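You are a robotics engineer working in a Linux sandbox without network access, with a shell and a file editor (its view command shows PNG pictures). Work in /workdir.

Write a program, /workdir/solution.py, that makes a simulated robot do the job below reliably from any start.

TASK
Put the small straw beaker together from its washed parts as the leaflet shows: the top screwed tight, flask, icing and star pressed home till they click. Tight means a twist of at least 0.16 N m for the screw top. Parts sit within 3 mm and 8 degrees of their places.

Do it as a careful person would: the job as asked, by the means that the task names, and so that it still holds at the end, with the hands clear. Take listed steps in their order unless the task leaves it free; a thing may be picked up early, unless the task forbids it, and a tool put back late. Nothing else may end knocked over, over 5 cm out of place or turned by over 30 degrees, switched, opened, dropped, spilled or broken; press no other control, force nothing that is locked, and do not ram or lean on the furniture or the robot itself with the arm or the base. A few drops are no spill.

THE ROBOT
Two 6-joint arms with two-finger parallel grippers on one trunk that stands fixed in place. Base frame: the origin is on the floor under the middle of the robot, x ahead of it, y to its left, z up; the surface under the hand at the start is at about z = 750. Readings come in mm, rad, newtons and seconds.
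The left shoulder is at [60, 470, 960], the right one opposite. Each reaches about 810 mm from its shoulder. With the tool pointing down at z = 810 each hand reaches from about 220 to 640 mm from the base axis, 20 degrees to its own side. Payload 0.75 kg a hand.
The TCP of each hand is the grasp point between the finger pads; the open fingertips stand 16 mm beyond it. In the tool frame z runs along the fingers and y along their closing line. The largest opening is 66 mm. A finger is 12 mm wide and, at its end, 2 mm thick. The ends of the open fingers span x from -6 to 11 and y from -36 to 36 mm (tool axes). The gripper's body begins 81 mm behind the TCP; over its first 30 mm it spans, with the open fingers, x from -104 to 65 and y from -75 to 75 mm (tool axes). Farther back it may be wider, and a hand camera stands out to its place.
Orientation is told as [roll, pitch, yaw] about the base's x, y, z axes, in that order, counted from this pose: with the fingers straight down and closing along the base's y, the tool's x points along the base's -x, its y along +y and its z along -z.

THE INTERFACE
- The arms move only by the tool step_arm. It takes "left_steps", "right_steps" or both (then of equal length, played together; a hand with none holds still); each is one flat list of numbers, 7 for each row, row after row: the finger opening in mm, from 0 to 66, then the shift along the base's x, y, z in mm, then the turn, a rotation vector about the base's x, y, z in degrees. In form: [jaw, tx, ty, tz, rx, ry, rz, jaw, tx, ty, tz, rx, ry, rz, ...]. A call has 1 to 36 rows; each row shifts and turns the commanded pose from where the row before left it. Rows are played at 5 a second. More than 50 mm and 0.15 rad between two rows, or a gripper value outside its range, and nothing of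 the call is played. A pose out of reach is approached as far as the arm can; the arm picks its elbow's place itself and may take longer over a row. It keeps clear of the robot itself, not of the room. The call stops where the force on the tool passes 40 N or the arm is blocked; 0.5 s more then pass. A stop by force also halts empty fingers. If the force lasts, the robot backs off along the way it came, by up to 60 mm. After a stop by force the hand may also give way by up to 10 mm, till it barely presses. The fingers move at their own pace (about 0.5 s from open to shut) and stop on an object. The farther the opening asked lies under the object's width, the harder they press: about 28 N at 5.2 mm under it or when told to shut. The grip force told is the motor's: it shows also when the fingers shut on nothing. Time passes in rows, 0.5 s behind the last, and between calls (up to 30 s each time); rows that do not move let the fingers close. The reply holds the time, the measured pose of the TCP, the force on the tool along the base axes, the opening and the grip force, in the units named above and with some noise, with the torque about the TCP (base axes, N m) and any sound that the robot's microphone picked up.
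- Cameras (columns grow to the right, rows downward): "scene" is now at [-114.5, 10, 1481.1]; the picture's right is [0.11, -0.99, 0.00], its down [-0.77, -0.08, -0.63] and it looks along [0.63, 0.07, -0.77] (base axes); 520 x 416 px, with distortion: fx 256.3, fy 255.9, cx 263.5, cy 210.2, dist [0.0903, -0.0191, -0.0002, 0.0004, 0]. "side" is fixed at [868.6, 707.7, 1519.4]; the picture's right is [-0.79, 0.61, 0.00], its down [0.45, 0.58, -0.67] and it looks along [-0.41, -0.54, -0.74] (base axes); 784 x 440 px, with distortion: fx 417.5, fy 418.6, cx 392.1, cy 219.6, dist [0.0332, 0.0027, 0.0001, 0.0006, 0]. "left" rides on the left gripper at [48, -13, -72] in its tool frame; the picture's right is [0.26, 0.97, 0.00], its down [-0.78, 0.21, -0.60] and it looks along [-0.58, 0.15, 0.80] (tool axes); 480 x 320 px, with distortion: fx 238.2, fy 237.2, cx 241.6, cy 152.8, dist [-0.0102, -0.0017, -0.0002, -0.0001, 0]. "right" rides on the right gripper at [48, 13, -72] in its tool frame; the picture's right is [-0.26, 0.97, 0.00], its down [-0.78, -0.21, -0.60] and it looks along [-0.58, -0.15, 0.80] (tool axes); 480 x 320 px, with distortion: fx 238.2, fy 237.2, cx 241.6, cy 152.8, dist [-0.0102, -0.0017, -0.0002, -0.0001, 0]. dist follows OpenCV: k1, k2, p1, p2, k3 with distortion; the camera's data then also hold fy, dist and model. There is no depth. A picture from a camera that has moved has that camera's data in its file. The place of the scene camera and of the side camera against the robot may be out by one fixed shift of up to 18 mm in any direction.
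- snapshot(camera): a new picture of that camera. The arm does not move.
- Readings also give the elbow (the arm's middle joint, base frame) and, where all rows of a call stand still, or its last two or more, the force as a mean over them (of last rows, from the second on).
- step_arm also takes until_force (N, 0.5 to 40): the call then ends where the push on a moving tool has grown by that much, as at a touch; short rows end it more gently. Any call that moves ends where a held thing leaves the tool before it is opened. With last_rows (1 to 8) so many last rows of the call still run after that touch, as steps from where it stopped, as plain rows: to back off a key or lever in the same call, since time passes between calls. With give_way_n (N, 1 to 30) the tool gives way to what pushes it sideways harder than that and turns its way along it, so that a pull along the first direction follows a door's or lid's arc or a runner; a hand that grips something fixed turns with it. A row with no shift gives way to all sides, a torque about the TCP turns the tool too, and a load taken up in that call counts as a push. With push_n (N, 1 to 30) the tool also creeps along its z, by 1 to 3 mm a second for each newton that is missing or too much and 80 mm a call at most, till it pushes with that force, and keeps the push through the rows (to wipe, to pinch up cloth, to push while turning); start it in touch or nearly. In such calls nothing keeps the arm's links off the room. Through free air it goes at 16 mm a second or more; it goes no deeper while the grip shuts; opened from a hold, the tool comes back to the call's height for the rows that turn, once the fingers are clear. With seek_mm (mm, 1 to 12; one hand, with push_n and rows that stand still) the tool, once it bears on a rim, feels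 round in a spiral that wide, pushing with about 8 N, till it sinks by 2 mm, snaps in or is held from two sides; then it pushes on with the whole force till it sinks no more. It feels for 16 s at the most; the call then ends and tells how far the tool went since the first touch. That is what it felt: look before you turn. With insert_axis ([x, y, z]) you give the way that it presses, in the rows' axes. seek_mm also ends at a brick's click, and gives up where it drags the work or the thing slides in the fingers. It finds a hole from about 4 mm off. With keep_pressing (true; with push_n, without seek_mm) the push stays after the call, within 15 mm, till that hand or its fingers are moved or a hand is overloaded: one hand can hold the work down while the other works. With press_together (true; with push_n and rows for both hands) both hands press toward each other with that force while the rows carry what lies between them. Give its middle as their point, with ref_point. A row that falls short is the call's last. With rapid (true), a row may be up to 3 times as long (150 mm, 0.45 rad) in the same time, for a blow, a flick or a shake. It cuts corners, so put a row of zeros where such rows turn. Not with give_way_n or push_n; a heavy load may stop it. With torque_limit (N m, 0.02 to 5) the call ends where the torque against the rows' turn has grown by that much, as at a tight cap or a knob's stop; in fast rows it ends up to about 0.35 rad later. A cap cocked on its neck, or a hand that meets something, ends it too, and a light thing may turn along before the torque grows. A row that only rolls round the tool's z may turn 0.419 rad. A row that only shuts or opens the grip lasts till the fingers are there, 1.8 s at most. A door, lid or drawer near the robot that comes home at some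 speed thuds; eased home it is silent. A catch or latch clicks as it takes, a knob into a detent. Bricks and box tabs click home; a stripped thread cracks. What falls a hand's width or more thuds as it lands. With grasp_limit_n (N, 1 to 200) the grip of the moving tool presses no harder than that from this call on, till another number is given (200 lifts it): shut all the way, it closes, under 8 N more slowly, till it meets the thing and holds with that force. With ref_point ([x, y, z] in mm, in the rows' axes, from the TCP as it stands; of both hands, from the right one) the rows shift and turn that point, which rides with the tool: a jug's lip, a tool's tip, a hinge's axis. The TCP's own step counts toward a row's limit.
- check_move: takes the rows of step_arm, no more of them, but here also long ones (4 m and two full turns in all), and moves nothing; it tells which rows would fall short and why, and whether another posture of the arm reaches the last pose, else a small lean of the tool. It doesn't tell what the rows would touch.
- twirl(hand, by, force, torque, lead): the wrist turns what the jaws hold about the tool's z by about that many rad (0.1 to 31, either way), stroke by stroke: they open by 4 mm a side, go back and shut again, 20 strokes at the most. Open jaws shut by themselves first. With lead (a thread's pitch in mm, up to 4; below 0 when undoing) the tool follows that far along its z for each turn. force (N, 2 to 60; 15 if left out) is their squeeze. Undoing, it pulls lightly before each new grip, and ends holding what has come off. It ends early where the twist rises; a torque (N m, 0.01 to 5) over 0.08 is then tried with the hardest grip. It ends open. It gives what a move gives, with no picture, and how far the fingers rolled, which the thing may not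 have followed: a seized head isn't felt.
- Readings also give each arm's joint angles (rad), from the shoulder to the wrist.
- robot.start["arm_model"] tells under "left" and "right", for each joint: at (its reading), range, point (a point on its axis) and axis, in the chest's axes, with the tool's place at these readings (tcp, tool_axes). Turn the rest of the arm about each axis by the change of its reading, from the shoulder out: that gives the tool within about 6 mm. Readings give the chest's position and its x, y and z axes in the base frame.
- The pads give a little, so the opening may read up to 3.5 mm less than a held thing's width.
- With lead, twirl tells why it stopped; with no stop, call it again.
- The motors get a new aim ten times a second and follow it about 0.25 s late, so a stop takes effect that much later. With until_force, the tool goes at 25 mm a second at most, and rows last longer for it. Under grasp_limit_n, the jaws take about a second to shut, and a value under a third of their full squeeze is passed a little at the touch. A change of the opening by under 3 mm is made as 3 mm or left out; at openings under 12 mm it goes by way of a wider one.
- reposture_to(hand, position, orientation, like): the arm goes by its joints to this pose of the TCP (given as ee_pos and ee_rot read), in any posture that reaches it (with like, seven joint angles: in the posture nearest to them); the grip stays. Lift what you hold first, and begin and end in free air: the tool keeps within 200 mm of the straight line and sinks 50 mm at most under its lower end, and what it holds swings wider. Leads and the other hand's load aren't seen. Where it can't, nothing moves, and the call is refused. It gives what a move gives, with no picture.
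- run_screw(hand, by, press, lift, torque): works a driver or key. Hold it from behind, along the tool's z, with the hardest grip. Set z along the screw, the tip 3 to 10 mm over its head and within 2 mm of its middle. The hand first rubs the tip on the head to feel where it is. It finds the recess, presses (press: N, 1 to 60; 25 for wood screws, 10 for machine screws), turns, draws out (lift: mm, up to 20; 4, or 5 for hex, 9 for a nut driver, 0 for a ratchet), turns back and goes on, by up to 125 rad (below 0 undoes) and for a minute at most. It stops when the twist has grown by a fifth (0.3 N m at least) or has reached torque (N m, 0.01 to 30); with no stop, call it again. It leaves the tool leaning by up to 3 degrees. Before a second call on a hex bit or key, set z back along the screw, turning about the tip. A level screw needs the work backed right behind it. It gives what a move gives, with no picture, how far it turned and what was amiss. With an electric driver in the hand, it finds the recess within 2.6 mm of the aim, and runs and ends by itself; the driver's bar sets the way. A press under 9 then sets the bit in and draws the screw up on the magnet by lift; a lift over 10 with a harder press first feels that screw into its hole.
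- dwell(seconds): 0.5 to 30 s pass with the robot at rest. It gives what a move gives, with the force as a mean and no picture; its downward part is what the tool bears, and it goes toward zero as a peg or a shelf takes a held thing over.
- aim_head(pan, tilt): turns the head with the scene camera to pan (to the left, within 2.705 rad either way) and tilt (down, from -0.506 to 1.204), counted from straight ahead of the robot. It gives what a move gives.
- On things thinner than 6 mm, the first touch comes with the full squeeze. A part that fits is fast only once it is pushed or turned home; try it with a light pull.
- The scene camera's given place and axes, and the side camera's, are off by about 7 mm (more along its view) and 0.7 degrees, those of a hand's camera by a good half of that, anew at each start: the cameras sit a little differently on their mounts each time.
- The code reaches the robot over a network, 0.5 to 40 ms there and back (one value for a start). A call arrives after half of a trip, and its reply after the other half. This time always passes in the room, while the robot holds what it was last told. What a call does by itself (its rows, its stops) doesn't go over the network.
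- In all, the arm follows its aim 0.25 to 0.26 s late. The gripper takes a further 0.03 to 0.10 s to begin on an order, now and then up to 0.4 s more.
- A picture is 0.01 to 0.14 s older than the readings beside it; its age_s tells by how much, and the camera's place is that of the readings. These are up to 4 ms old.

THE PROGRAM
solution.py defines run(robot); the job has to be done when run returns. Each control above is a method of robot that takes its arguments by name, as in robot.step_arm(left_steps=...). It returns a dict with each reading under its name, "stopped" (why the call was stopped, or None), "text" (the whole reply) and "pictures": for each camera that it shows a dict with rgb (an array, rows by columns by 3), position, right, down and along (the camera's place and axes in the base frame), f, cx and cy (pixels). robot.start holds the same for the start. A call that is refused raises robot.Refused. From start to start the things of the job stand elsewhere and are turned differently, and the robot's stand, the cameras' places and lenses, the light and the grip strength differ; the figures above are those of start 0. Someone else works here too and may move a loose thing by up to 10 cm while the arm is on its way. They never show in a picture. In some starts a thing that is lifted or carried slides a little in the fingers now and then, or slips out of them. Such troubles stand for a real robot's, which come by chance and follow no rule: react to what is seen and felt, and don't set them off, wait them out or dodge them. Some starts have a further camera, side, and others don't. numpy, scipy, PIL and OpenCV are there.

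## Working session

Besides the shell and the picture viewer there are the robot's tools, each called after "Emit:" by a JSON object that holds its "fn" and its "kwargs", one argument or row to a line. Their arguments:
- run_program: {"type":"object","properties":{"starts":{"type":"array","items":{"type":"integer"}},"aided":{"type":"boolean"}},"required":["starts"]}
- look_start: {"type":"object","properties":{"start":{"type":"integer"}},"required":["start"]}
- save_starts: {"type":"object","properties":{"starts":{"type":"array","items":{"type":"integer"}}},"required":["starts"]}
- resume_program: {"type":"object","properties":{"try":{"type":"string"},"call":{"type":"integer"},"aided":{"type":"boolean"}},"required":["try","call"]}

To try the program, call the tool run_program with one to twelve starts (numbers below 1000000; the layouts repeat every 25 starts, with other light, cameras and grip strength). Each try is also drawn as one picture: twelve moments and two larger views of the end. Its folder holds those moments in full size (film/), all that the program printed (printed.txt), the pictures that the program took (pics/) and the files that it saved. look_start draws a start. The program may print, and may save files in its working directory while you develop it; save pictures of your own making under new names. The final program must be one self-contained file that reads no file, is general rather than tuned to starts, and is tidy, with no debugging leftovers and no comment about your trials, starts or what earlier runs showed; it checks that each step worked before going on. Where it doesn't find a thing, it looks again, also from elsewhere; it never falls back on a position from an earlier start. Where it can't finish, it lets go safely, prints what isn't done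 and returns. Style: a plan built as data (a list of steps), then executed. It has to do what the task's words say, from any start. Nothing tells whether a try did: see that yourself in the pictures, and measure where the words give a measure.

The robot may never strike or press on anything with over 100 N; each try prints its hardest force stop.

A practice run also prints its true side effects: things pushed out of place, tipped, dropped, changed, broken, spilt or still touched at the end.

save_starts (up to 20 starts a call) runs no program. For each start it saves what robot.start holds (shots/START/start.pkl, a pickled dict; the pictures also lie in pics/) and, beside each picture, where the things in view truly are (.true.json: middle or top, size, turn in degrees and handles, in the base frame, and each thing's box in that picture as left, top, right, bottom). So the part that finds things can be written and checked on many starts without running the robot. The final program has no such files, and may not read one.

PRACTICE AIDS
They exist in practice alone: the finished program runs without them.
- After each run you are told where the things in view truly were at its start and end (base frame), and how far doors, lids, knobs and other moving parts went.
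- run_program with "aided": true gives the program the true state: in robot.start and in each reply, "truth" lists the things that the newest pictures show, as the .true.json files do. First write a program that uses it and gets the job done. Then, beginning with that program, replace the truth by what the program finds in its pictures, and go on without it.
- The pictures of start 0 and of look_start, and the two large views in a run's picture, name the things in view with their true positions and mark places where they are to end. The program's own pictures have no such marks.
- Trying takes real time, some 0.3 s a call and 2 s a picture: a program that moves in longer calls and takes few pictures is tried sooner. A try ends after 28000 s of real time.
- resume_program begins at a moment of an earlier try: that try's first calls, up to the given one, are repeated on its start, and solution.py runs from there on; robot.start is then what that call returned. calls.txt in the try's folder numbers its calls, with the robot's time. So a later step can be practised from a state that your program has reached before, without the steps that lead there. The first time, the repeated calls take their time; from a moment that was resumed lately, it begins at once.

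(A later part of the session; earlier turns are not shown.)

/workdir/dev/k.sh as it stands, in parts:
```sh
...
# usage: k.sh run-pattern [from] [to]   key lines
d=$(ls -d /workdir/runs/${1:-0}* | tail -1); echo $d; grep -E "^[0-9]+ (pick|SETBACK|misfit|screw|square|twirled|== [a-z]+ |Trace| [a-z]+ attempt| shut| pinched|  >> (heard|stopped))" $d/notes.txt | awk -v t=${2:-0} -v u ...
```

```bash
cd /workdir; awk '$1>=827 && $1<=875' runs/040_start102/notes.txt | grep -vE "guess|parts" | sed 's/  */ /g; s/np.float64//g' | cut -c1-150 | head -50; echo; awk '$1>=897 && $1<=1024' runs/040_start105/notes.txt | grep -vE "parts|glide ahead.*zzz| boot at" | sed 's/  */ /g; s/np.float64//g' | cut -c1-150 | awk '!/glide/ || (($1>=920 && $1<=932))' | head -60
```

```text
827 m100 0.71 sieve at [294.1 -56.9 794.7] tilt 1.3 d [-1.2 1.4 -4.4] [-0.6 0.7 -0.6] sq -0.00 true-est [-6.9 -1.3 -0.2] tilt 0
827 m100 0.67 boot at [295.2 -54.3 751.5] tilt 0.5 d [ 0.4 -0.2 1.5] [ 0. -0.5 -0. ] sq 0.00 true-est [-8. -2.7 -2.1] tilt 0
827 m100 0.83 collar at [294.3 -54.1 866.3] tilt 0.5 d [0.2 0.2 0.3] [ 0. 0. -0.7] sq 0.00 true-est [-7.6 -2.9 -3. ] tilt 0
827 misfit sieve [-0.6 2.5 1.4 0. ] support 0.71
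827 == seal call 751 cpu 172 real 1390
827 pick seal left cost 1.9 direct True lean 30 open 27.5 tool z [ 0.35 -0.35 -0.87] q [46. 45. 78. -0. 28. 2.]
831 m101 0.90 seal at [471.4 23.8 773.5] tilt 1.3 d [-0.3 0.7 0.8] [-1.3 -0.5 1.8] sq -0.00 true-est [-7.4 -2.8 -1.9] tilt 0
831 glide ahead 58.5 off [12.7 -9.7 0. ] twist 1.2 push 0.5
832 glide ahead 55.7 off [ 7. -2.2 0. ] twist 0.0 push 1.2
833 glide ahead 34.8 off [ 2.2 -1.5 0. ] twist 0.9 push 0.2
834 glide ahead 17.0 off [-1.3 0.2 0. ] twist 0.0 push 1.4
835 glide ahead 6.1 off [-1.1 -0.8 0. ] twist 0.0 push 1.4
835 glide ahead 2.4 off [-1.5 -1.3 0. ] twist 0.0 push 0.2
836 glide ahead 1.9 off [-1. -1.6 0. ] twist 0.0 push 0.5
837 glide ahead 1.4 off [ 0.6 -0.2 0. ] twist 0.0 push 0.2
837 glide ahead 0.4 off [ 0.6 -0.6 0. ] twist 0.0 push 0.2
838 glide ahead 0.4 off [ 0.6 -0.5 0. ] twist 0.0 push 1.6
839 glide ahead 0.5 off [ 0.5 -0.4 0. ] twist 0.0 push 1.3
839 glide ahead 9.2 off [ 0.5 -0.4 0. ] twist 0.0 push 1.3
840 glide ahead 6.2 off [ 0.9 -0.5 0. ] twist 0.0 push 0.3
840 glide ahead 3.4 off [ 0.8 -0. 0. ] twist 0.0 push 1.2
841 glide ahead 3.1 off [0.1 0.9 0. ] twist 0.0 push 1.2
842 glide ahead 3.0 off [-0.3 1.4 0. ] twist 0.0 push 2.9
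842 glide ahead 3.0 off [-1. 1.9 0. ] twist 0.0 push 4.6
844 met at 3.1 push 5.7 free 1.2
847 >> stopped in row 1 (left hand): the force on the tool passed its limit at 40 N (the readings are from after the stop); the commanded pose is now 
847 SETBACK seal: the left arm was stopped: stopped in row 1 (left hand): the force on the tool passed its limit at 40 N (the readings are from after 
847 == setback774 call 774 cpu 173 real 1414
849 glide ahead 22.0 off [-0. -0. 0.] twist 0.0 push 0.5
849 glide ahead 12.2 off [-2.1 3.1 -1.4] twist 0.0 push 2.1
850 glide ahead 4.3 off [ 0. 1.3 -0.3] twist 0.0 push 4.5
851 glide ahead 2.5 off [0.8 0.5 0.1] twist 0.0 push 3.4
852 glide ahead 0.7 off [ 0.4 1. -0.2] twist 0.0 push 2.5
854 pick seal left cost 1.8 direct True lean 30 open 27.5 tool z [ 0.3 -0.42 -0.86] q [ 44. 45. 78. 12. 27. -17.]
856 m102 0.85 seal at [472.8 19.8 773.8] tilt 0.5 d [ 1.4 -4. 0.3] [ 0.7 0.2 -0.9] sq -0.00 true-est [-7.9 -2.8 -2.2] tilt 0
856 glide ahead 49.6 off [ 15.2 -18.3 0. ] twist 0.8 push -0.7
857 glide ahead 43.4 off [ 4.6 -9.8 0. ] twist 0.0 push -0.2
858 glide ahead 24.3 off [ 2.1 -2.8 0. ] twist 0.0 push 1.3
859 glide ahead 8.4 off [ 0.5 -1.2 0. ] twist 0.0 push 1.4
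860 glide ahead 2.5 off [-0.4 -0.2 0. ] twist 0.0 push 0.7
860 glide ahead 0.6 off [0.2 0.2 0. ] twist 0.0 push 0.2
860 glide ahead 9.3 off [0.2 0.2 0. ] twist 0.0 push 0.2
861 glide ahead 5.9 off [ 1.1 -0.3 0. ] twist 0.0 push 1.1
862 glide ahead 5.2 off [0.3 1.7 0. ] twist 0.0 push 0.9
862 glide ahead 3.2 off [-0.6 2.4 0. ] twist 0.0 push 1.1
863 glide ahead 2.9 off [-0.2 2.3 0. ] twist 0.7 push -0.2
864 glide ahead 2.6 off [-0.7 -0.2 0. ] twist 0.0 push -0.1
865 glide ahead 2.6 off [-0.7 -0.3 0. ] twist 0.0 push 3.3
866 met at 2.5 push 7.2 free 1.1
870 pinched 2.0 at ((-3.7889718299069273), array([0.31985356, 0.76711302, 0. ]))

897 m102 0.81 sieve at [319.4 0.8 793.9] tilt 0.6 d [-0.6 0.8 -0.5] [0.7 0.3 0.1] sq 0.00 true-est [-3.6 -0.3 0.6] tilt 0
897 m102 0.86 collar at [318.9 3.2 865.8] tilt 0.1 d [ 0.1 -0. 0.2] [0. 0. 1.3] sq 0.00 true-est [-3.9 -1.1 -2.5] tilt 0
897 misfit sieve [-1.1 2.4 0.4 0. ] support 0.81
897 == seal call 781 cpu 195 real 1552
897 pick seal right cost 2.2 direct True lean 30 open 17.5 tool z [ 0.32 0.37 -0.87] q [47. 53. 60. 2. 37. 2.]
905 m103 0.94 seal at [517.4 -5.7 772. ] tilt 0.2 d [-0.8 -0.2 -0.1] [ 0.1 -0.9 0.1] sq 0.00 true-est [-4.4 1.7 -0.4] tilt 0
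920 glide ahead 2.5 off [-2.8 1. 0. ] twist 0.0 push 5.6
921 glide ahead 2.5 off [-3.2 0.7 0. ] twist 0.0 push 5.7
922 glide ahead 2.5 off [-3.3 0.7 0. ] twist 0.0 push 7.9
922 glide ahead 2.4 off [-3.3 0.6 0. ] twist 0.0 push 8.0
923 glide ahead 2.4 off [-3.6 0.3 0. ] twist 0.7 push 9.7
924 glide ahead 2.6 off [-3.7 -0.1 0. ] twist 0.8 push 9.8
924 glide ahead 2.5 off [-3.8 -0.3 0. ] twist 0.9 push 10.5
925 glide ahead 2.6 off [-4.6 -0.9 0. ] twist 1.2 push 10.1
926 glide ahead 2.6 off [-5.1 -1.5 0. ] twist 1.4 push 10.2
928 met at 2.5 push 12.4 free 6.7
932 pinched 0.0 at ((-11.020138749065609), array([-3.00551143, -3.0865242 , 0. ]))
932 SETBACK seal: the fingers missed
932 == setback817 call 817 cpu 196 real 1601
941 pick seal right cost 2.3 direct True lean 30 open 17.5 tool z [ 0.39 0.31 -0.87] q [49. 54. 59. -9. 37. 20.]
943 m104 0.17 seal at [511.4 -1.9 771.9] tilt 0.3 d [-6. 3.8 -0. ] [ 0.1 0.2 -0.4] sq -0.00 true-est [-14.4 9.9 -3.3] tilt 33
943 guess seal share 0.43 support 0.00 at [527. 18. 752.] axis [0. 0. 1.]
943 guess seal share 0.43 support -0.06 at [527. 18. 752.] axis [0. 0.01 1. ]
948 guess seal share 0.45 support 0.37 at [507. 7. 760.] axis [-0. -0. 1.]
948 guess seal share 0.45 support 0.38 at [507. 6. 762.] axis [-0.14 0.01 0.99]
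948 guess seal share 0.32 support 0.00 at [508. 12. 752.] axis [0. 0. 1.]
948 guess seal share 0.32 support -0.06 at [508. 12. 752.] axis [0. 0. 1.]
948 guess seal share 0.45 support 0.54 at [504. 6. 768.] axis [-0.35 0.28 0.89]
948 guess seal share 0.45 support 0.59 at [503. 7. 770.] axis [-0.4 0.4 0.83]
948 guess seal share 0.45 support 0.65 at [502. 6. 770.] axis [-0.38 0.39 0.84]
948 pick seal left cost 5.0 direct True lean 30 open 27.5 tool z [ 0.29 -0.79 -0.54] q [ 37. 51. 82. 98. 29. -146.]
955 m107 0.93 seal at [503.5 3.8 769.9] tilt 33.3 d [ 0.6 -1.5 1.5] [-0.6 -0.4 -4.2] sq 0.00 true-est [-5.7 3.2 -0.9] tilt 33
970 pinched 3.2 at ((-5.033168727909583), array([-0.6568213 , 0.55710911, 0. ]))
976 m108 0.95 seal at [504.1 3.6 831.1] tilt 32.2 d [ 0.1 0.1 -0.4] [0.1 0.1 0.4] sq -0.00 true-est [-4.3 -0.6 -2.1] tilt 32
993 m111 0.85 seal at [318.7 1.7 908.5] tilt 0.6 d [ 0.1 -0. 0.3] [-0.1 0.4 -0. ] sq -0.00 true-est [-2.7 -0.7 -1.9] tilt 1
993 m111 0.53 sieve at [319.7 0.8 795.3] tilt 0.3 d [ 0.4 -1.1 -0.1] [0. 0. 0.3] sq 0.00 true-est [-3.6 -0.1 -0.8] tilt 0
1002 seal attempt 0: 0.1 of 0.9 left; [-0.5 0.4 0. ]
1002 truth sieve [315.0, 1.0, 845.0] 0° [794.0, 896.0]; seal [316.0, 1.0, 897.0] 1° [894.0, 900.0]
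1008 m114 0.43 seal at [ 3.224e+02 -4.000e-01 8.923e+02] tilt 6.4 d [ 3.2 0.5 -0.4] [-3. 6.1 0.5] sq 0.00 true-est [-3.7 4.3 1.3] tilt 14
1008 m114 0.46 sieve at [3.186e+02 6.000e-01 7.950e+02] tilt 0.3 d [-0.4 -0.3 -0.1] [ 0. -0.1 0.4] sq 0.00 true-est [-4.4 0.5 -0.5] tilt 0
1008 misfit seal [-0.3 4.3 6.7 0. ] support 0.43
1021 m116 0.42 seal at [321. 1.3 892.9] tilt 8.0 d [2.4 0.6 1. ] [-4.4 7.1 0.3] sq -0.00 true-est [-2.3 2.6 0.8] tilt 14
1021 m116 0.61 sieve at [318.1 2.6 794. ] tilt 0.4 d [-0.6 0. -0.3] [ 0. -0.1 -0.2] sq -0.00 true-est [-4. -1.3 0.5] tilt 0
1021 m116 0.83 seal at [321.9 4.6 894.1] tilt 12.6 d [ 3.4 4.1 -5.8] [-7. 10.8 -0. ] sq 0.00 true-est [-3.4 -0.9 -0.4] tilt 14
1021 m116 0.62 sieve at [318.2 2.6 794. ] tilt 0.4 d [-0.6 -0. -0.3] [-0. -0.1 -0.1] sq 0.00 true-est [-4. -1.3 0.5] tilt 0
1021 misfit seal [ 2.5 4.8 12.9 0. ] closer look 0.83
1021 SETBACK seal: the seal is not home
1021 == setback898 call 898 cpu 204 real 1739
1024 pick seal right cost 1.4 direct True lean 30 open 27.5 tool z [ 0.21 0.22 -0.95] q [65. 31. 74. -6. 59. 32.]
```

```bash
cd /workdir && ls && ls dev src runs | head -100 && wc -l src/*.py
```

```text
dev
pics
runs
shots
solution.py
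src
start0
view
dev:
all.sh
an8.py
an8b.py
an9.py
build.py
c1.py
core.py
cover.py
ct1.py
dt.py
e1.py
ed.py
exp8.py
exp9.py
fing.py
fitboard.py
fitkin.py
fitshape.py
fk2.py
fk3.py
fk4.py
hooks.py
k.sh
kin0.py
lag.py
lib0.py
m.sh
mont.py
n.sh
off.py
plantest.py
pt.sh
run_dev.py
sd.py
shapes.py
sv.py
t1.py
t2.py
t3.py
top.py
tri.py
truth.py
v1.py
v2.py
x_band.py
x_fric.py
x_hull.py
x_seal.py
x_survey.py
zoom.py

runs:
003_start1
004_start3
005_start0
006_start0
006_start18
006_start25
007_start0
008_start0
009_start0
010_start0
011_start0
012_start0
013_start0
014_start0
015_start0
016_start0
017_start0
018_start0
018_start18
019_start0
020_start0
021_start0
022_start0
023_start0
024_start0
025_start0
026_start0
027_start0
028_start0
029_start0
030_start0
031_start0
032_start0
033_start0
034_start0
035_start101
035_start102
035_start103
036_start104
036_start105
036_start106
036_start107
036_start108
036_start109
036_start110
036_start111
036_start112
   190 src/a_geom.py
   163 src/b_parts.py
   336 src/c_vision.py
   239 src/d_find.py
   349 src/e_motion.py
   129 src/f_grasp.py
   720 src/g_job.py
  2126 total
```

```bash
cd /workdir && cat src/a_geom.py src/b_parts.py
```

```text
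"""Puts the small straw beaker together from its washed parts, as the leaflet shows.

Both hand cameras survey the table. Fitting models of the parts to these pictures finds the parts
and calibrates the arms. Each part is then picked, measured in the hand, lined up over the beaker
by sight, set down by feel and checked. Lengths are in mm, angles in rad.
"""
import itertools
from dataclasses import dataclass, replace

import cv2
import numpy as np
from scipy.spatial import cKDTree
from scipy.spatial.transform import Rotation

# ---------------------------------------------------------------- geometry and kinematics

TABLE = 750.0
X, Y, Z = np.eye(3)
DEG = np.pi / 180
HANDS = ("left", "right")
OTHER = {"left": "right", "right": "left"}
SIDE = {"left": 1, "right": -1}
SHOULDER = {hand: np.array([60.0, 470.0 * SIDE[hand], 960.0]) for hand in HANDS}
UPPER_ARM, FOREARM, HAND_LENGTH = np.array([59.55, 0.0, 300.0]), 300.0, 199.8
JOINT_LOW = np.array([-3.054, -1.815, 0.035, -3.054, -1.832, -3.054])
JOINT_HIGH = np.array([3.054, 1.221, 3.106, 3.054, 2.199, 3.054])
TOOL_DOWN = np.diag([-1.0, 1.0, -1.0])
OPEN = 66.0


def unit(v):
    return np.asarray(v, float) / np.linalg.norm(v)


def turn(rotvec):
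    return cv2.Rodrigues(np.asarray(rotvec, float))[0]


def rotvec_of(rotation):
    return Rotation.from_matrix(rotation).as_rotvec()


def wrap(angle, period=2 * np.pi):
    return (angle + period / 2) % period - period / 2


def heading(v):
    return np.arctan2(v[1], v[0])


def angle_between(a, b):
    return np.arccos(np.clip(np.dot(unit(a), unit(b)), -1, 1))


def swing(a, b):
    """The smallest rotation that takes direction a to direction b."""
    axis = np.cross(a, b)
    return turn(axis / (np.linalg.norm(axis) + 1e-12) * angle_between(a, b))


def frame(position=(0, 0, 0), rotation=np.eye(3)):
    pose = np.eye(4)
    pose[:3, :3], pose[:3, 3] = rotation, position
    return pose


def inverse(pose):
    return np.linalg.inv(pose)


def shifted(pose, shift):
    return frame(pose[:3, 3] + shift, pose[:3, :3])


def apply(pose, points):
    return np.asarray(points, float) @ pose[:3, :3].T + pose[:3, 3]


def blend(a, b, share):
    rotation = turn(share * rotvec_of(b[:3, :3] @ a[:3, :3].T)) @ a[:3, :3]
    return frame(a[:3, 3] + share * (b[:3, 3] - a[:3, 3]), rotation)


def tool_rotation(yaw, lean=0.0):
    """Fingers down and closing level, their tips leaning toward the heading yaw."""
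    return turn(yaw * Z) @ turn(-lean * Y) @ TOOL_DOWN


def forward(hand, q):
    """The tool's pose, the elbow and the wrist at the joint angles q."""
    spin = -SIDE[hand] * Z
    rotation = turn(q[0] * spin) @ turn(q[1] * Y)
    elbow = SHOULDER[hand] + rotation @ UPPER_ARM
    rotation = rotation @ turn(q[2] * Y)
    wrist = elbow + FOREARM * rotation[:, 2]
    rotation = rotation @ turn(q[3] * spin) @ turn(q[4] * Y) @ turn(q[5] * spin)
    return frame(wrist + HAND_LENGTH * rotation[:, 2], rotation), elbow, wrist


def joints_for(hand, pose):
    """Joint angles for a tool pose with the elbow up; None where the wrist is out of reach."""
    wrist = pose[:3, 3] - HAND_LENGTH * pose[:3, 2] - SHOULDER[hand]
    length, crook = np.linalg.norm(UPPER_ARM), np.arctan2(UPPER_ARM[0], UPPER_ARM[2])
    cosine = (wrist @ wrist - length ** 2 - FOREARM ** 2) / (2 * length * FOREARM)
    if abs(cosine) >= 1:
        return None
    bend, waist = np.arccos(cosine), heading(wrist)
    shoulder = (np.arctan2(np.hypot(*wrist[:2]), wrist[2]) - crook
                - np.arctan2(FOREARM * np.sin(bend), length + FOREARM * cosine))
    rest = (turn(waist * Z) @ turn((shoulder + bend + crook) * Y)).T @ pose[:3, :3]
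    sign = -SIDE[hand]
    return np.array([sign * waist, shoulder, bend + crook, sign * heading(rest[:, 2]),
                     np.arccos(np.clip(rest[2, 2], -1, 1)), sign * np.arctan2(rest[2, 1], -rest[2, 0])])


# ---------------------------------------------------------------- meshes


def skin(rings, closed=False):
    """Triangles over a row of vertex rings; the ends are capped unless the row closes on itself."""
    rings = np.asarray(rings, float)
    count, size = rings.shape[:2]
    vertices, faces = rings.reshape(-1, 3), []
    for i, j in itertools.product(range(count - 1 + closed), range(size)):
        a, b = i * size + j, i * size + (j + 1) % size
        c, d = (i + 1) % count * size + (j + 1) % size, (i + 1) % count * size + j
        faces += [(a, b, c), (a, c, d)]
    if not closed:
        last, centre = (count - 1) * size, len(vertices)
        vertices = np.vstack([vertices, rings[0].mean(0), rings[-1].mean(0)])
        for j in range(size):
            faces += [(centre, (j + 1) % size, j), (centre + 1, last + j, last + (j + 1) % size)]
    faces = np.array(faces)
    return vertices, faces if np.linalg.det(vertices[faces]).sum() > 0 else faces[:, ::-1]


def lathe(profile, hollow=True, at=(0, 0), sides=40):
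    """A turned body from (radius, height) points; a hollow one's profile is its wall's section."""
    angles = np.arange(sides) * 2 * np.pi / sides
    return skin([np.c_[at[0] + r * np.cos(angles), at[1] + r * np.sin(angles), np.full(sides, z)]
                 for r, z in profile], hollow)


def ring(inner, outer, low, high, at=(0, 0)):
    return lathe([(inner, low), (outer, low), (outer, high), (inner, high)], at=at)


def box(low, high):
    corners = [(low[0], low[1]), (high[0], low[1]), (high[0], high[1]), (low[0], high[1])]
    return skin([[(x, y, z) for x, y in corners] for z in (low[2], high[2])])


def tube(path, radius):
    """A round bar along (x, z) points."""
    path = np.array([(x, 0.0, z) for x, z in path])
    angles = np.arange(12)[:, None] * np.pi / 6
    return skin([point + radius * (np.cos(angles) * Y + np.sin(angles) * np.cross(unit(along), Y))
                 for point, along in zip(path, np.gradient(path, axis=0))])


class Mesh:
    """Closed pieces of triangles, with each edge's two faces."""

    def __init__(self, *pieces):
        starts = np.cumsum([0] + [len(vertices) for vertices, _ in pieces])
        self.vertices = np.vstack([vertices for vertices, _ in pieces])
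        self.faces = np.vstack([faces + start for (_, faces), start in zip(pieces, starts)])
        corners = self.vertices[self.faces]
        normals = np.cross(corners[:, 1] - corners[:, 0], corners[:, 2] - corners[:, 0])
        self.areas = np.linalg.norm(normals, axis=1) / 2
        self.normals = normals / (2 * self.areas[:, None] + 1e-12)
        self.middles = corners.mean(1)
        pairs = np.sort(np.stack([self.faces, np.roll(self.faces, -1, 1)], 2).reshape(-1, 2), 1)
        order = np.lexsort(pairs.T)
        self.edges, self.sides = pairs[order[::2]], order.reshape(-1, 2) // 3
        self.sharp = (self.normals[self.sides[:, 0]] * self.normals[self.sides[:, 1]]).sum(1) < 0.6
        self.centre = (self.vertices.min(0) + self.vertices.max(0)) / 2
        self.radius = np.linalg.norm(self.vertices - self.centre, axis=1).max()

    def facing(self, eye):
        return ((eye - self.middles) * self.normals).sum(1) > 0

    def cloud(self, spacing):
        """Points all over the surface, about that far apart."""
        random = np.random.default_rng(0)
        count = int(8 * self.areas.sum() / spacing ** 2)
        faces = random.choice(len(self.faces), count, p=self.areas / self.areas.sum())
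        points = (random.dirichlet([1, 1, 1], count)[:, :, None] * self.vertices[self.faces[faces]]).sum(1)
        points = np.vstack([self.vertices, points])
        return points[np.unique(np.round(points / spacing), axis=0, return_index=True)[1]]


# ---------------------------------------------------------------- the things of the job


@dataclass
class Grip:
    """Where the fingers meet a part: at a height and aside along its x, with their tips depth beyond.

    They close across its axis, from any of the spins round it and leans from it (in degrees), unless canted about its y.
    closing moves the point along the closing line, to take a wall; corner moves it across the fingertip.
    """
    height: float
    width: float
    depth: float
    squeeze: float
    spins: tuple = tuple(range(0, 360, 10))
    aside: float = 0.0
    closing: float = 0.0
    leans: tuple = tuple(range(-170, 181, 10))
    corner: float = 0.0
    cant: float = 0.0
    cost: float = 0.0

    @property
    def pad(self):
        return np.array([FINGER_MIDDLE + self.corner, 0, FINGER_TIP - self.depth])


@dataclass
class Part:
    """A thing's shape about its own axis, z, and how it looks, lies and may be held.

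    grips are good for fitting it, shifting ones only for moving it about on the table.
    """
    name: str
    mesh: Mesh
    colour: complex = None
    stands_out: callable = None
    rests: tuple = (0,)
    grips: tuple = ()
    shifting: tuple = ()
    crown: Grip = None
    symmetry: float = 0.0
    clear: bool = False
    soft: bool = False
    rim: tuple = None
    trusted: callable = lambda points: np.ones(len(points), bool)

    def __post_init__(self):
        self.cloud = self.mesh.cloud(max(2.0, self.mesh.radius / 30))
        self.sparse = self.mesh.cloud(max(5.0, self.mesh.radius / 9))


def chroma(rgb):
    """Hue and saturation as one complex number."""
    red, green, blue = np.moveaxis(np.asarray(rgb, np.float32), -1, 0)
    light = (red + green + blue) / 3 + 15
    return (red - (green + blue) / 2) / light + 0.866j * (green - blue) / light


def brightness(rgb):
    return np.log(rgb.sum(-1) + 30)


def darkness(rgb):
    return -brightness(rgb)


def blueness(rgb):
    return 2.5 * (np.log(rgb[..., 2] + 15) - np.log(rgb[..., 0] + 15))


def finger_mesh(side):
    sections = [(17.8, -1.6, 8.4, 0, 1.5), (-32, -19.1, 18.2, 4.6, 23.3), (-44, -29, 29, 5, 28), (-58, -29, 29, 5, 28)]
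    return Mesh(skin([[(back, side * inner, z), (front, side * inner, z), (front, side * outer, z),
                       (back, side * outer, z)] for z, back, front, inner, outer in sections]))


def collar_mesh():
    handle = np.array([(30, 1), (49.5, -0.3), (56.2, -6.5), (61.8, -26), (61.4, -32.2), (54.8, -46.8), (50.5, -56)])
    return Mesh(ring(21.5, 28, 0, 4.8), tube(handle, 4.2), tube(handle * [-1, 1], 4.2))


def icing_mesh():
    angles = np.arange(40) * np.pi / 20
    profile = [(4, 0, 0), (24.4, 0, 0.6), (26.2, 1.9, 0.6), (26.2, 9, 0.6), (21.7, 14.8, 0.4), (10, 17, 0), (4, 17.5, 0)]
    return Mesh(skin([np.c_[(r + wave * np.cos(8 * angles))[:, None] * np.c_[np.cos(angles), np.sin(angles)],
                            np.full(40, z)] for r, z, wave in profile], closed=True))


def star_mesh():
    angles, radii = np.arange(10) * np.pi / 5, np.tile([20, 12.1], 5)
    faces = [np.c_[radii * np.sin(angles), np.full(10, y), 37.5 + radii * np.cos(angles)] for y in (-5.3, 5.3)]
    return Mesh(skin(faces), ring(4.2, 7.5, 0, 26.6))


def board_mesh():
    return Mesh(box((-130, -75, 0), (130, 75, 8)), ring(4.5, 8, 7, 55, (95, 45)),
                box((-101, -64, 7), (-89, -16, 22)), lathe([(15, 21), (15, 26.5)], False, (-95, -40)),
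                box((-41, -46, 7), (36, -34, 22)), lathe([(8, 21), (8, 26.5)], False, (-25, -40)),
                lathe([(23, 7), (23, 76), (20, 76), (20, 82)], False, (-35, 35)),
                lathe([(3, 7), (3, 28)], False, (95, -40), 12))


def leaflet_mesh():
    return Mesh(skin([[(x, 0, 0), (x, 147, 265), (x, 149, 264), (x, 2, 0)] for x in (-210, 210)]))


def crown(height, opening, spins=Grip.spins):
    """Fingertips that far apart, just over a face at that height that they can press on."""
    return Grip(height + 3, opening, 0, 0, spins, leans=(0, 10, 20, 30))


FINE = tuple(range(-175, 181, 5))
ALONG, ACROSS, NEARLY_ACROSS = (90, 270), (0, 180), (0, 15, 30, 150, 165, 180, 195, 210, 330, 345)
PARTS = {part.name: part for part in [
    Part("boot", Mesh(lathe([(28, 0), (32, 0), (36, 35.3), (28, 35.3)])), stands_out=brightness,
         grips=[Grip(28, 8, 6, 10, closing=31.5)], soft=True, rim=(32, 35.3)),
    Part("flask", Mesh(lathe([(25.8, 0), (25.8, 107.5), (20.3, 108.6), (20.3, 133), (17.5, 133), (17.5, 113)], False)),
         stands_out=blueness, rests=(90, 0), grips=[Grip(75, 52, 12, 40), Grip(92, 52, 12, 40, cost=1)],
         shifting=[Grip(height, 52, 12, 40, cost=1) for height in (20, 50)], crown=crown(133, 36.5), clear=True),
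    Part("band", Mesh(ring(27, 30, 0, 31.6)), chroma((170, 150, 25)), rests=(0, 90),
         grips=[Grip(29, 3, 3, 20, closing=28.5)], crown=crown(31.6, 55)),
    Part("collar", collar_mesh(), chroma((215, 115, 160)), rests=(0, 68, 180), symmetry=np.pi,
         grips=[Grip(2.4, 56, 5, 15, NEARLY_ACROSS), Grip(2.4, 56, 5, 20, (45, 60, 120, 135, 225, 240, 300, 315), cost=1)],
         shifting=[Grip(height, 8.4, depth, 25, spins, side * aside, cost=5 - depth / 2) for side in (-1, 1) for depth in (6, 3)
                   for height, aside, spins in ((-29, 61.6, range(0, 360, 20)), (0.2, 42, ACROSS))],
         crown=crown(4.8, 47, NEARLY_ACROSS)),
    Part("sieve", Mesh(lathe([(14.6, 0), (16.1, 2.8), (16.1, 95.8), (20.4, 95.8), (20.4, 97.6), (16.3, 97.6),
                              (16.3, 101), (14.4, 101), (14.4, 80)], False)),
         chroma((190, 45, 40)), rests=(0, 87, 180), grips=[Grip(96.7, 41, 3, 12)], crown=crown(97.6, 35)),
    Part("seal", Mesh(ring(16.9, 20.4, 0, 4.8)), chroma((45, 100, 185)),
         grips=[Grip(8.2, 3.5, 0, 200, closing=20, leans=(30,), corner=4.1)]),
    Part("top", Mesh(lathe([(22, 0), (27.1, 0), (27.1, 27.4), (8.8, 27.4), (8.8, 39), (4, 39), (4, 24), (22, 24)])),
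         chroma((135, 75, 42)), rests=(0, 90, 155), grips=[Grip(17, 54, 8, 20)]),
    Part("straw", Mesh(lathe([(3.5, 0), (3.5, 106.5), (7.3, 106.5), (7.3, 109.7), (3.5, 109.7), (3.5, 139)],
                             False, sides=20)),
         chroma((180, 100, 22)), rests=(88,), grips=[Grip(126, 7, 5, 8), Grip(126, 7, 2, 8, cost=1), Grip(126, 7, 0, 8, cost=3)], crown=crown(109.7, 10),
         soft=True),
    Part("loop", Mesh(ring(10, 15, 0, 4.2), ring(11, 15, 0, 4.2, (48, 0)), box((12, -5, 0.01), (35.5, 5, 4.19))),
         chroma((135, 90, 190)), symmetry=2 * np.pi, crown=crown(4.2, 23, ACROSS), soft=True,
         grips=[Grip(2.1, 30, 4, 10, ACROSS, aside=48), Grip(2.6, 30, 1.4, 10, ACROSS, aside=48, cost=2)]),
    Part("icing", icing_mesh(), chroma((110, 190, 175)), rests=(0, 180), symmetry=np.pi / 4,
         grips=[Grip(5.5, 52, 3.5, 40)], crown=crown(17.2, 16)),
    Part("star", star_mesh(), chroma((215, 115, 160)), rests=(93,), symmetry=np.pi,
         grips=[Grip(38, 40, depth, 40, ALONG, cost=(3 - depth) / 2) for depth in (3, 1.5, 0)], crown=crown(55.6, 19, ALONG),
         shifting=[Grip(height, width, depth, 20, ALONG, leans=FINE, cant=cant, cost=2.5 - depth / 2 + dearer)
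                   for height, width, cants, dearer in ((38, 40, range(-40, 41, 10), 0), (38, 40, (-57, -50, 50, 57), 1),
                                                        (11, 15, [0], 0), (29, 58, range(70, 111, 10), 1))
                   for cant in cants for depth in (2.5, 0)]),
    Part("board", board_mesh(), stands_out=brightness, symmetry=2 * np.pi),
    Part("leaflet", leaflet_mesh(), stands_out=brightness, symmetry=2 * np.pi),
]}
BOARD_HALF, BOARD_THICKNESS = np.array([130, 75]), 8
ON_BOARD = {"seal": frame((-95, -40, 22)), "loop": frame((-25, -40, 22)), "straw": frame((95, 45, 8))}

FINGER_TIP, FINGER_MIDDLE = 17.8, 3.4
HAND_BOXES = np.array([[(-37, -75, -125), (37, 75, -81)], [(30, -35, -115), (65, 35, -78)],
                       [(-105, -35, -190), (0, 35, -86)], [(-35, -40, -235), (35, 40, -111)]], float)
HAND_PIECES = {side: Part("finger", finger_mesh(side), stands_out=darkness, trusted=lambda points: points[:, 2] > -20)
               for side in (-1, 1)}
HAND_PIECES[0] = Part("gripper", Mesh(*(box(*corners) for corners in HAND_BOXES)))
```

```bash
cd /workdir && cat src/c_vision.py
```

```text
# ---------------------------------------------------------------- fitting models to pictures

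RESTING = (15, 15, 0.4, 0.3 * DEG, 0.3 * DEG, 15 * DEG)
LOOSE = (8, 8, 0.8, 1.5 * DEG, 1.5 * DEG, 10 * DEG)
HELD = (2, 2, 2, 4 * DEG, 4 * DEG, 4 * DEG)


class Unknown:
    """Numbers to be estimated, with the spread that is expected of them around zero."""

    def __init__(self, spread):
        self.spread = np.array(spread, float)
        self.x = np.zeros(len(spread))


@dataclass
class Posture:
    """An arm as its motors tell it."""
    pose: np.ndarray
    joints: np.ndarray
    width: float


class Calibration(Unknown):
    """How an arm and its camera differ from their readings: base pose, joint zeros, camera mount."""

    def __init__(self, hand):
        super().__init__([6, 6, 3, DEG, DEG, 1.5 * DEG, DEG, DEG, 2 * DEG, 2 * DEG, 2 * DEG,
                          3, 3, 3, 0.6 * DEG, 0.6 * DEG, 0.6 * DEG])
        self.hand = hand
        self.told_mount = None

    def base(self):
        rotation, shoulder = turn(self.x[3:6]), SHOULDER[self.hand]
        return frame(shoulder + self.x[:3] - rotation @ shoulder, rotation)

    def zeros(self):
        return np.append(0, self.x[6:11])

    def correction(self, joints):
        true = self.base() @ forward(self.hand, joints + self.zeros())[0]
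        return true @ inverse(forward(self.hand, joints)[0])

    def tool(self, posture):
        return self.correction(posture.joints) @ posture.pose

    def mount(self):
        return self.told_mount @ frame(self.x[11:14], turn(self.x[14:17]))


class Body(Unknown):
    """A thing in the room, in a hand or on a base; x shifts it, turns it about its middle and squashes it in the grip."""

    def __init__(self, part, home, spread=RESTING, hand=None, squash=0.0, base=None):
        super().__init__([*spread, 0.1 if hand and part.soft else 1e-4])
        self.x[6] = squash
        self.part, self.home, self.hand, self.base = part, home, hand, base
        self.pivot = apply(home, part.mesh.centre)

    @property
    def pose(self):
        rotation = turn(self.x[3:6])
        pose = frame(self.pivot + self.x[:3] - rotation @ self.pivot, rotation) @ self.home
        return self.base.pose @ pose if self.base else pose

    @property
    def centre(self):
        return apply(self.pose, self.part.mesh.centre)

    def anew(self, spread):
        return Body(self.part, self.pose, spread, self.hand, self.x[6])

    def pose_in(self, view):
        return view.tool(self.hand) @ np.diag([1, 1 - self.x[6], 1, 1]) @ self.pose if self.hand else self.pose


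class HandPiece:
    """A finger (side 1 or -1), placed by the opening read with each picture, or the gripper's body (side 0)."""

    def __init__(self, hand, side):
        self.part, self.hand, self.side = HAND_PIECES[side], hand, side
        self.base = None

    def pose_in(self, view):
        return view.tool(self.hand) @ frame(self.side * view.postures[self.hand].width / 2 * Y)


class View(Unknown):
    """A hand camera's picture; x is the small error of the pose that it was taken from."""

    def __init__(self, hand, picture, postures, calibrations):
        super().__init__([0.3, 0.3, 0.3, 0.06 * DEG, 0.06 * DEG, 0.06 * DEG])
        self.hand, self.postures, self.calibrations = hand, postures, calibrations
        axes = np.column_stack([picture["right"], picture["down"], picture["along"]])
        self.told = frame(picture["position"], Rotation.from_matrix(axes).as_matrix())
        self.focal = np.array([picture["f"], picture.get("fy", picture["f"])])
        self.middle = np.array([picture["cx"], picture["cy"]])
        self.radial = picture.get("dist", (0, 0))[:2]
        self.height, self.width = picture["rgb"].shape[:2]
        self.fingers = [HandPiece(hand, side) for side in (-1, 1)]
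        self.hands = self.fingers + [HandPiece(OTHER[hand], side) for side in (-1, 0, 1)]
        self.rgb = balanced(picture["rgb"])

    def tool(self, hand):
        calibration, posture = self.calibrations[hand], self.postures[hand]
        if hand != self.hand:
            return calibration.tool(posture)
        told = self.told @ frame(self.x[:3], turn(self.x[3:])) @ inverse(calibration.told_mount)
        return calibration.correction(posture.joints) @ told

    def camera(self):
        return self.tool(self.hand) @ self.calibrations[self.hand].mount()

    def sees(self, body):
        """The body's pose in the camera's frame."""
        return inverse(self.camera()) @ body.pose_in(self)

    def project(self, points):
        flat = points[..., :2] / np.maximum(points[..., 2:], 1.0)
        square = np.minimum((flat ** 2).sum(-1, keepdims=True), 2.0)
        return flat * (1 + square * (self.radial[0] + square * self.radial[1])) * self.focal + self.middle

    def inside(self, pixels, margin=0):
        return np.all((pixels >= margin) & (pixels <= [self.width - 1 - margin, self.height - 1 - margin]), -1)

    def shows(self, body):
        """Whether some of the body is within the picture, and near enough to be of use."""
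        points = apply(self.sees(body), body.part.sparse)
        return (self.inside(self.project(points), 4) & (points[:, 2] > 20) & (points[:, 2] < 700)).any()

    def triangles(self, body):
        """The body's faces that are turned to the camera, in the camera's frame."""
        pose, mesh = self.sees(body), body.part.mesh
        corners = apply(pose, mesh.vertices)[mesh.faces[mesh.facing(inverse(pose)[:3, 3])]]
        return corners[corners[:, :, 2].min(1) > 3]

    def mask(self, *bodies):
        mask = np.zeros((self.height, self.width), np.uint8)
        for body in bodies:
            for corners in np.clip(self.project(self.triangles(body)) * 8, -1e5, 1e5).round().astype(np.int32):
                cv2.fillConvexPoly(mask, corners, 1, shift=3)
        return mask


def balanced(rgb):
    """The picture with its commonest colour, the table's, made neutral."""
    rgb = rgb.astype(np.float32)
    pixels = rgb[::4, ::4].reshape(-1, 3)
    light = pixels.mean(1)
    pixels = pixels[(light >= np.percentile(light, 45)) & (light < 245)]
    if len(pixels) == 0:
        return rgb
    level = np.median(pixels.mean(1))
    cast = np.median(pixels / (pixels.mean(1, keepdims=True) + 1e-3), axis=0)
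    return (rgb / np.maximum(cast, 0.3) * (120 / max(level, 20))).astype(np.float32)


def likeness(rgb, part):
    """From 0 to 1: how much these colours are the part's."""
    ratio = chroma(rgb) / part.colour
    strength = np.clip((np.abs(ratio) - 0.25) / 0.35, 0, 1)
    return strength * np.exp(-(np.angle(ratio) / 0.35) ** 4)


def covered(points, triangles, slack):
    """Which points, in the camera's frame, lie behind one of the triangles."""
    if len(points) == 0:
        return np.zeros(0, bool)
    rays = points / points[:, 2:]
    flat = triangles[:, :, :2] / triangles[:, :, 2:]
    near = np.all((flat.max(1) >= rays[:, :2].min(0)) & (flat.min(1) <= rays[:, :2].max(0)), 1)
    triangles = triangles[near & (np.abs(np.linalg.det(triangles)) > 1e-3)]
    shares = np.linalg.inv(triangles).astype(np.float32)
    a, b, c = (rays.astype(np.float32) @ shares[:, :, k].T for k in range(3))
    return ((a >= 0) & (b >= 0) & (c >= 0) & ((a + b + c) * (points[:, 2:] - slack) > 1)).any(1)


def outline(view, body, others):
    """Visible points of the body's edges, their normals in the picture, and which bound its shape."""
    pose, mesh = view.sees(body), body.part.mesh
    front = mesh.facing(inverse(pose)[:3, 3])[mesh.sides]
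    ends = apply(pose, mesh.vertices)[mesh.edges]
    rim = front[:, 0] != front[:, 1]
    chosen = np.flatnonzero((rim | (mesh.sharp & front.all(1))) & (ends[:, :, 2].min(1) > 3))
    lengths = np.linalg.norm(np.diff(view.project(ends[chosen]), axis=1)[:, 0], axis=1)
    total = np.cumsum(np.minimum(lengths, 600))
    marks = np.arange(1.5, total[-1] if len(total) else 0, 3.0)
    slot = np.searchsorted(total, marks)
    share = ((total[slot] - marks) / np.minimum(lengths[slot], 600))[:, None]
    edge = chosen[slot]
    points = ends[edge, 0] * share + ends[edge, 1] * (1 - share)
    planes = np.cross(ends[edge, 0], ends[edge, 1])
    planes *= -np.sign((planes * apply(pose, mesh.middles[mesh.sides[edge, 0]])).sum(1))[:, None]
    normals = planes[:, :2] / (np.linalg.norm(planes[:, :2], axis=1, keepdims=True) + 1e-9)
    keep = view.inside(view.project(points), 4) & body.part.trusted(apply(inverse(pose), points))
    points, normals, edge, share = points[keep], normals[keep], edge[keep], share[keep]
    step = np.c_[normals / view.focal, np.zeros(len(points))] * points[:, 2:]
    own = view.triangles(body)
    keep = ~covered(points + 0.05 * step, own, 0.6)
    others = [view.triangles(other) for other in others if other.part is not body.part]
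    for side in (-2.5, 2.5) if others else ():
        keep &= ~covered(points + side * step, np.vstack(others), -1.5)
    outer = rim[edge] & ~covered(points + 1.5 * step, own, -1e4)
    return apply(inverse(pose), points[keep]), normals[keep], outer[keep]


@dataclass
class Match:
    """Points of a body's edges and the lines in a picture that they were found on."""
    view: View
    body: Body
    points: np.ndarray
    normals: np.ndarray
    found: np.ndarray
    weights: np.ndarray
    outer: np.ndarray

    def misses(self):
        pixels = self.view.project(apply(self.view.sees(self.body), self.points))
        return ((pixels - self.found) * self.normals).sum(1)

    def agreed(self):
        """Which of the points that bound the body's shape were found where they belong."""
        return ((np.abs(self.misses()) < 1.0) & (self.weights > 0.25))[self.outer]


def match(view, body, others, reach):
    """Looks for each edge point along its normal, up to reach pixels off."""
    part = body.part
    points, normals, outer = outline(view, body, [*others, *view.hands])
    if reach > 3 and not part.clear:
        points, normals, outer = points[outer], normals[outer], outer[outer]
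    pixels = view.project(apply(view.sees(body), points))
    if len(points) == 0:
        return Match(view, body, points, normals, pixels, np.zeros(0), outer)
    offsets = np.arange(-reach - 3, reach + 3.1, 0.5)
    lines = pixels[:, None] + offsets[:, None] * normals[:, None]
    along = (normals[:, ::-1] * [-1, 1])[:, None]
    colours = sum(cv2.remap(view.rgb, (lines + k * along).astype(np.float32), None, cv2.INTER_CUBIC,
                            borderMode=cv2.BORDER_REPLICATE) for k in (-1, 0, 1)) / 3
    within, beyond = colours[:, 3:-9], colours[:, 9:-3]
    slope = colours[:, 7:-5] - colours[:, 5:-7]
    change = beyond - within
    change -= 0.6 * change.mean(-1, keepdims=True)
    contrast = np.linalg.norm(change, axis=-1)
    steepness = np.maximum((slope * change).sum(-1) / (contrast + 1e-6), 0)
    if part.colour is None:
        fitting = np.where(part.stands_out(np.maximum(within, 0)) > part.stands_out(np.maximum(beyond, 0)), 1.0, 0.1)
    else:
        fitting = likeness(colours[:, 2:-10], part) * (1 - 0.6 * likeness(colours[:, 10:-2], part))
    fitting = np.where(outer[:, None], fitting, 0.4)
    offsets = offsets[6:-6]
    peak = np.zeros(steepness.shape, bool)
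    peak[:, 1:-1] = (steepness[:, 1:-1] >= steepness[:, :-2]) & (steepness[:, 1:-1] > steepness[:, 2:])
    quality = peak * fitting * steepness / (steepness + 6)
    best = np.clip(np.argmax(quality * np.exp(-0.5 * (offsets / reach) ** 2), 1), 1, len(offsets) - 2)
    rows = np.arange(len(points))
    before, top, after = (steepness[rows, best + k] for k in (-1, 0, 1))
    offset = offsets[best] + 0.25 * np.clip((after - before) / (2 * top - before - after + 1e-6), -1, 1)
    weights = np.where(top > 2.5, quality[rows, best], 0)
    return Match(view, body, points, normals, pixels + offset[:, None] * normals, weights, outer)


def adjust(matches, unknowns, tolerance=0.7, rounds=3):
    """Robust least squares of the unknowns on the matched edges; gives their covariance."""
    sizes = np.cumsum([0] + [len(unknown.x) for unknown in unknowns])
    columns = {id(unknown): np.arange(a, b) for unknown, a, b in zip(unknowns, sizes, sizes[1:])}
    prior = np.concatenate([unknown.spread for unknown in unknowns]) ** -2.0
    matches = [m for m in matches if len(m.points)]
    links = [sensitivity(m, [u for u in unknowns if bears_on(u, m)]) for m in matches]
    for _ in range(rounds):
        normal = np.diag(prior)
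        gradient = prior * np.concatenate([unknown.x for unknown in unknowns])
        for m, (used, link) in zip(matches, links):
            if not used:
                continue
            seen = apply(m.view.sees(m.body), m.points)
            pull = m.normals * m.view.focal / seen[:, 2:]
            pull = np.c_[pull, -(pull * seen[:, :2]).sum(1) / seen[:, 2]]
            jacobian = (pull[:, :, None] * np.c_[seen, np.ones(len(seen))][:, None]).reshape(-1, 12) @ link
            misses = ((m.view.project(seen) - m.found) * m.normals).sum(1)
            weights = m.weights / (1 + (misses / tolerance) ** 2) ** 2 / max(tolerance, 0.8) ** 2
            index = np.concatenate([columns[id(unknown)] for unknown in used])
            normal[np.ix_(index, index)] += jacobian.T @ (jacobian * weights[:, None])
            gradient[index] += jacobian.T @ (misses * weights)
        step = np.linalg.solve(normal, -gradient)
        for unknown in unknowns:
            unknown.x += step[columns[id(unknown)]]
    return np.linalg.inv(normal)


def bears_on(unknown, m):
    if isinstance(unknown, Calibration):
        return unknown.hand in (m.view.hand, m.body.hand)
    return unknown is m.view or unknown is m.body or unknown is m.body.base


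def sensitivity(m, unknowns, step=1e-5):
    """How the body moves in the camera's frame with each of the unknown numbers."""
    back, changes = inverse(m.view.sees(m.body)), []
    for unknown in unknowns:
        for k in range(len(unknown.x)):
            unknown.x[k] += step
            changes.append((m.view.sees(m.body) @ back - np.eye(4))[:3].ravel() / step)
            unknown.x[k] -= step
    return unknowns, np.array(changes).T


def refine(views, bodies, others, reaches=(12, 6, 3, 2), moving_views=True):
    """Fits the bodies to the pictures, from coarse to fine; gives the last matches."""
    for reach in reaches:
        matches = [match(view, body, others, reach) for view in views for body in bodies]
        adjust(matches, [*bodies, *views] if moving_views else bodies, max(reach / 3, 0.5))
    return matches


def support(matches, *bodies, doubt=4):
    """The share of the bodies' visible outline that the pictures bear out."""
    agreed = np.concatenate([[], *(m.agreed() for m in matches if m.body in bodies)])
    return agreed.sum() / (len(agreed) + doubt)


def calibrate_mount(view):
    """Places the camera on its hand by the fingers' edges, trying from several sides."""
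    calibration, tried = view.calibrations[view.hand], []
    for start in itertools.product((-4, 0, 4), repeat=3):
        calibration.x[11:] = [*start, 0, 0, 0]
        for reach in (12, 8, 4):
            matches = [match(view, finger, [], reach) for finger in view.fingers]
            adjust(matches, [calibration], reach / 3, 2)
        tried.append((np.concatenate([m.agreed() for m in matches]).mean(), list(calibration.x)))
        if tried[-1][0] > 0.95:
            break
    calibration.x[:] = max(tried)[1]
```

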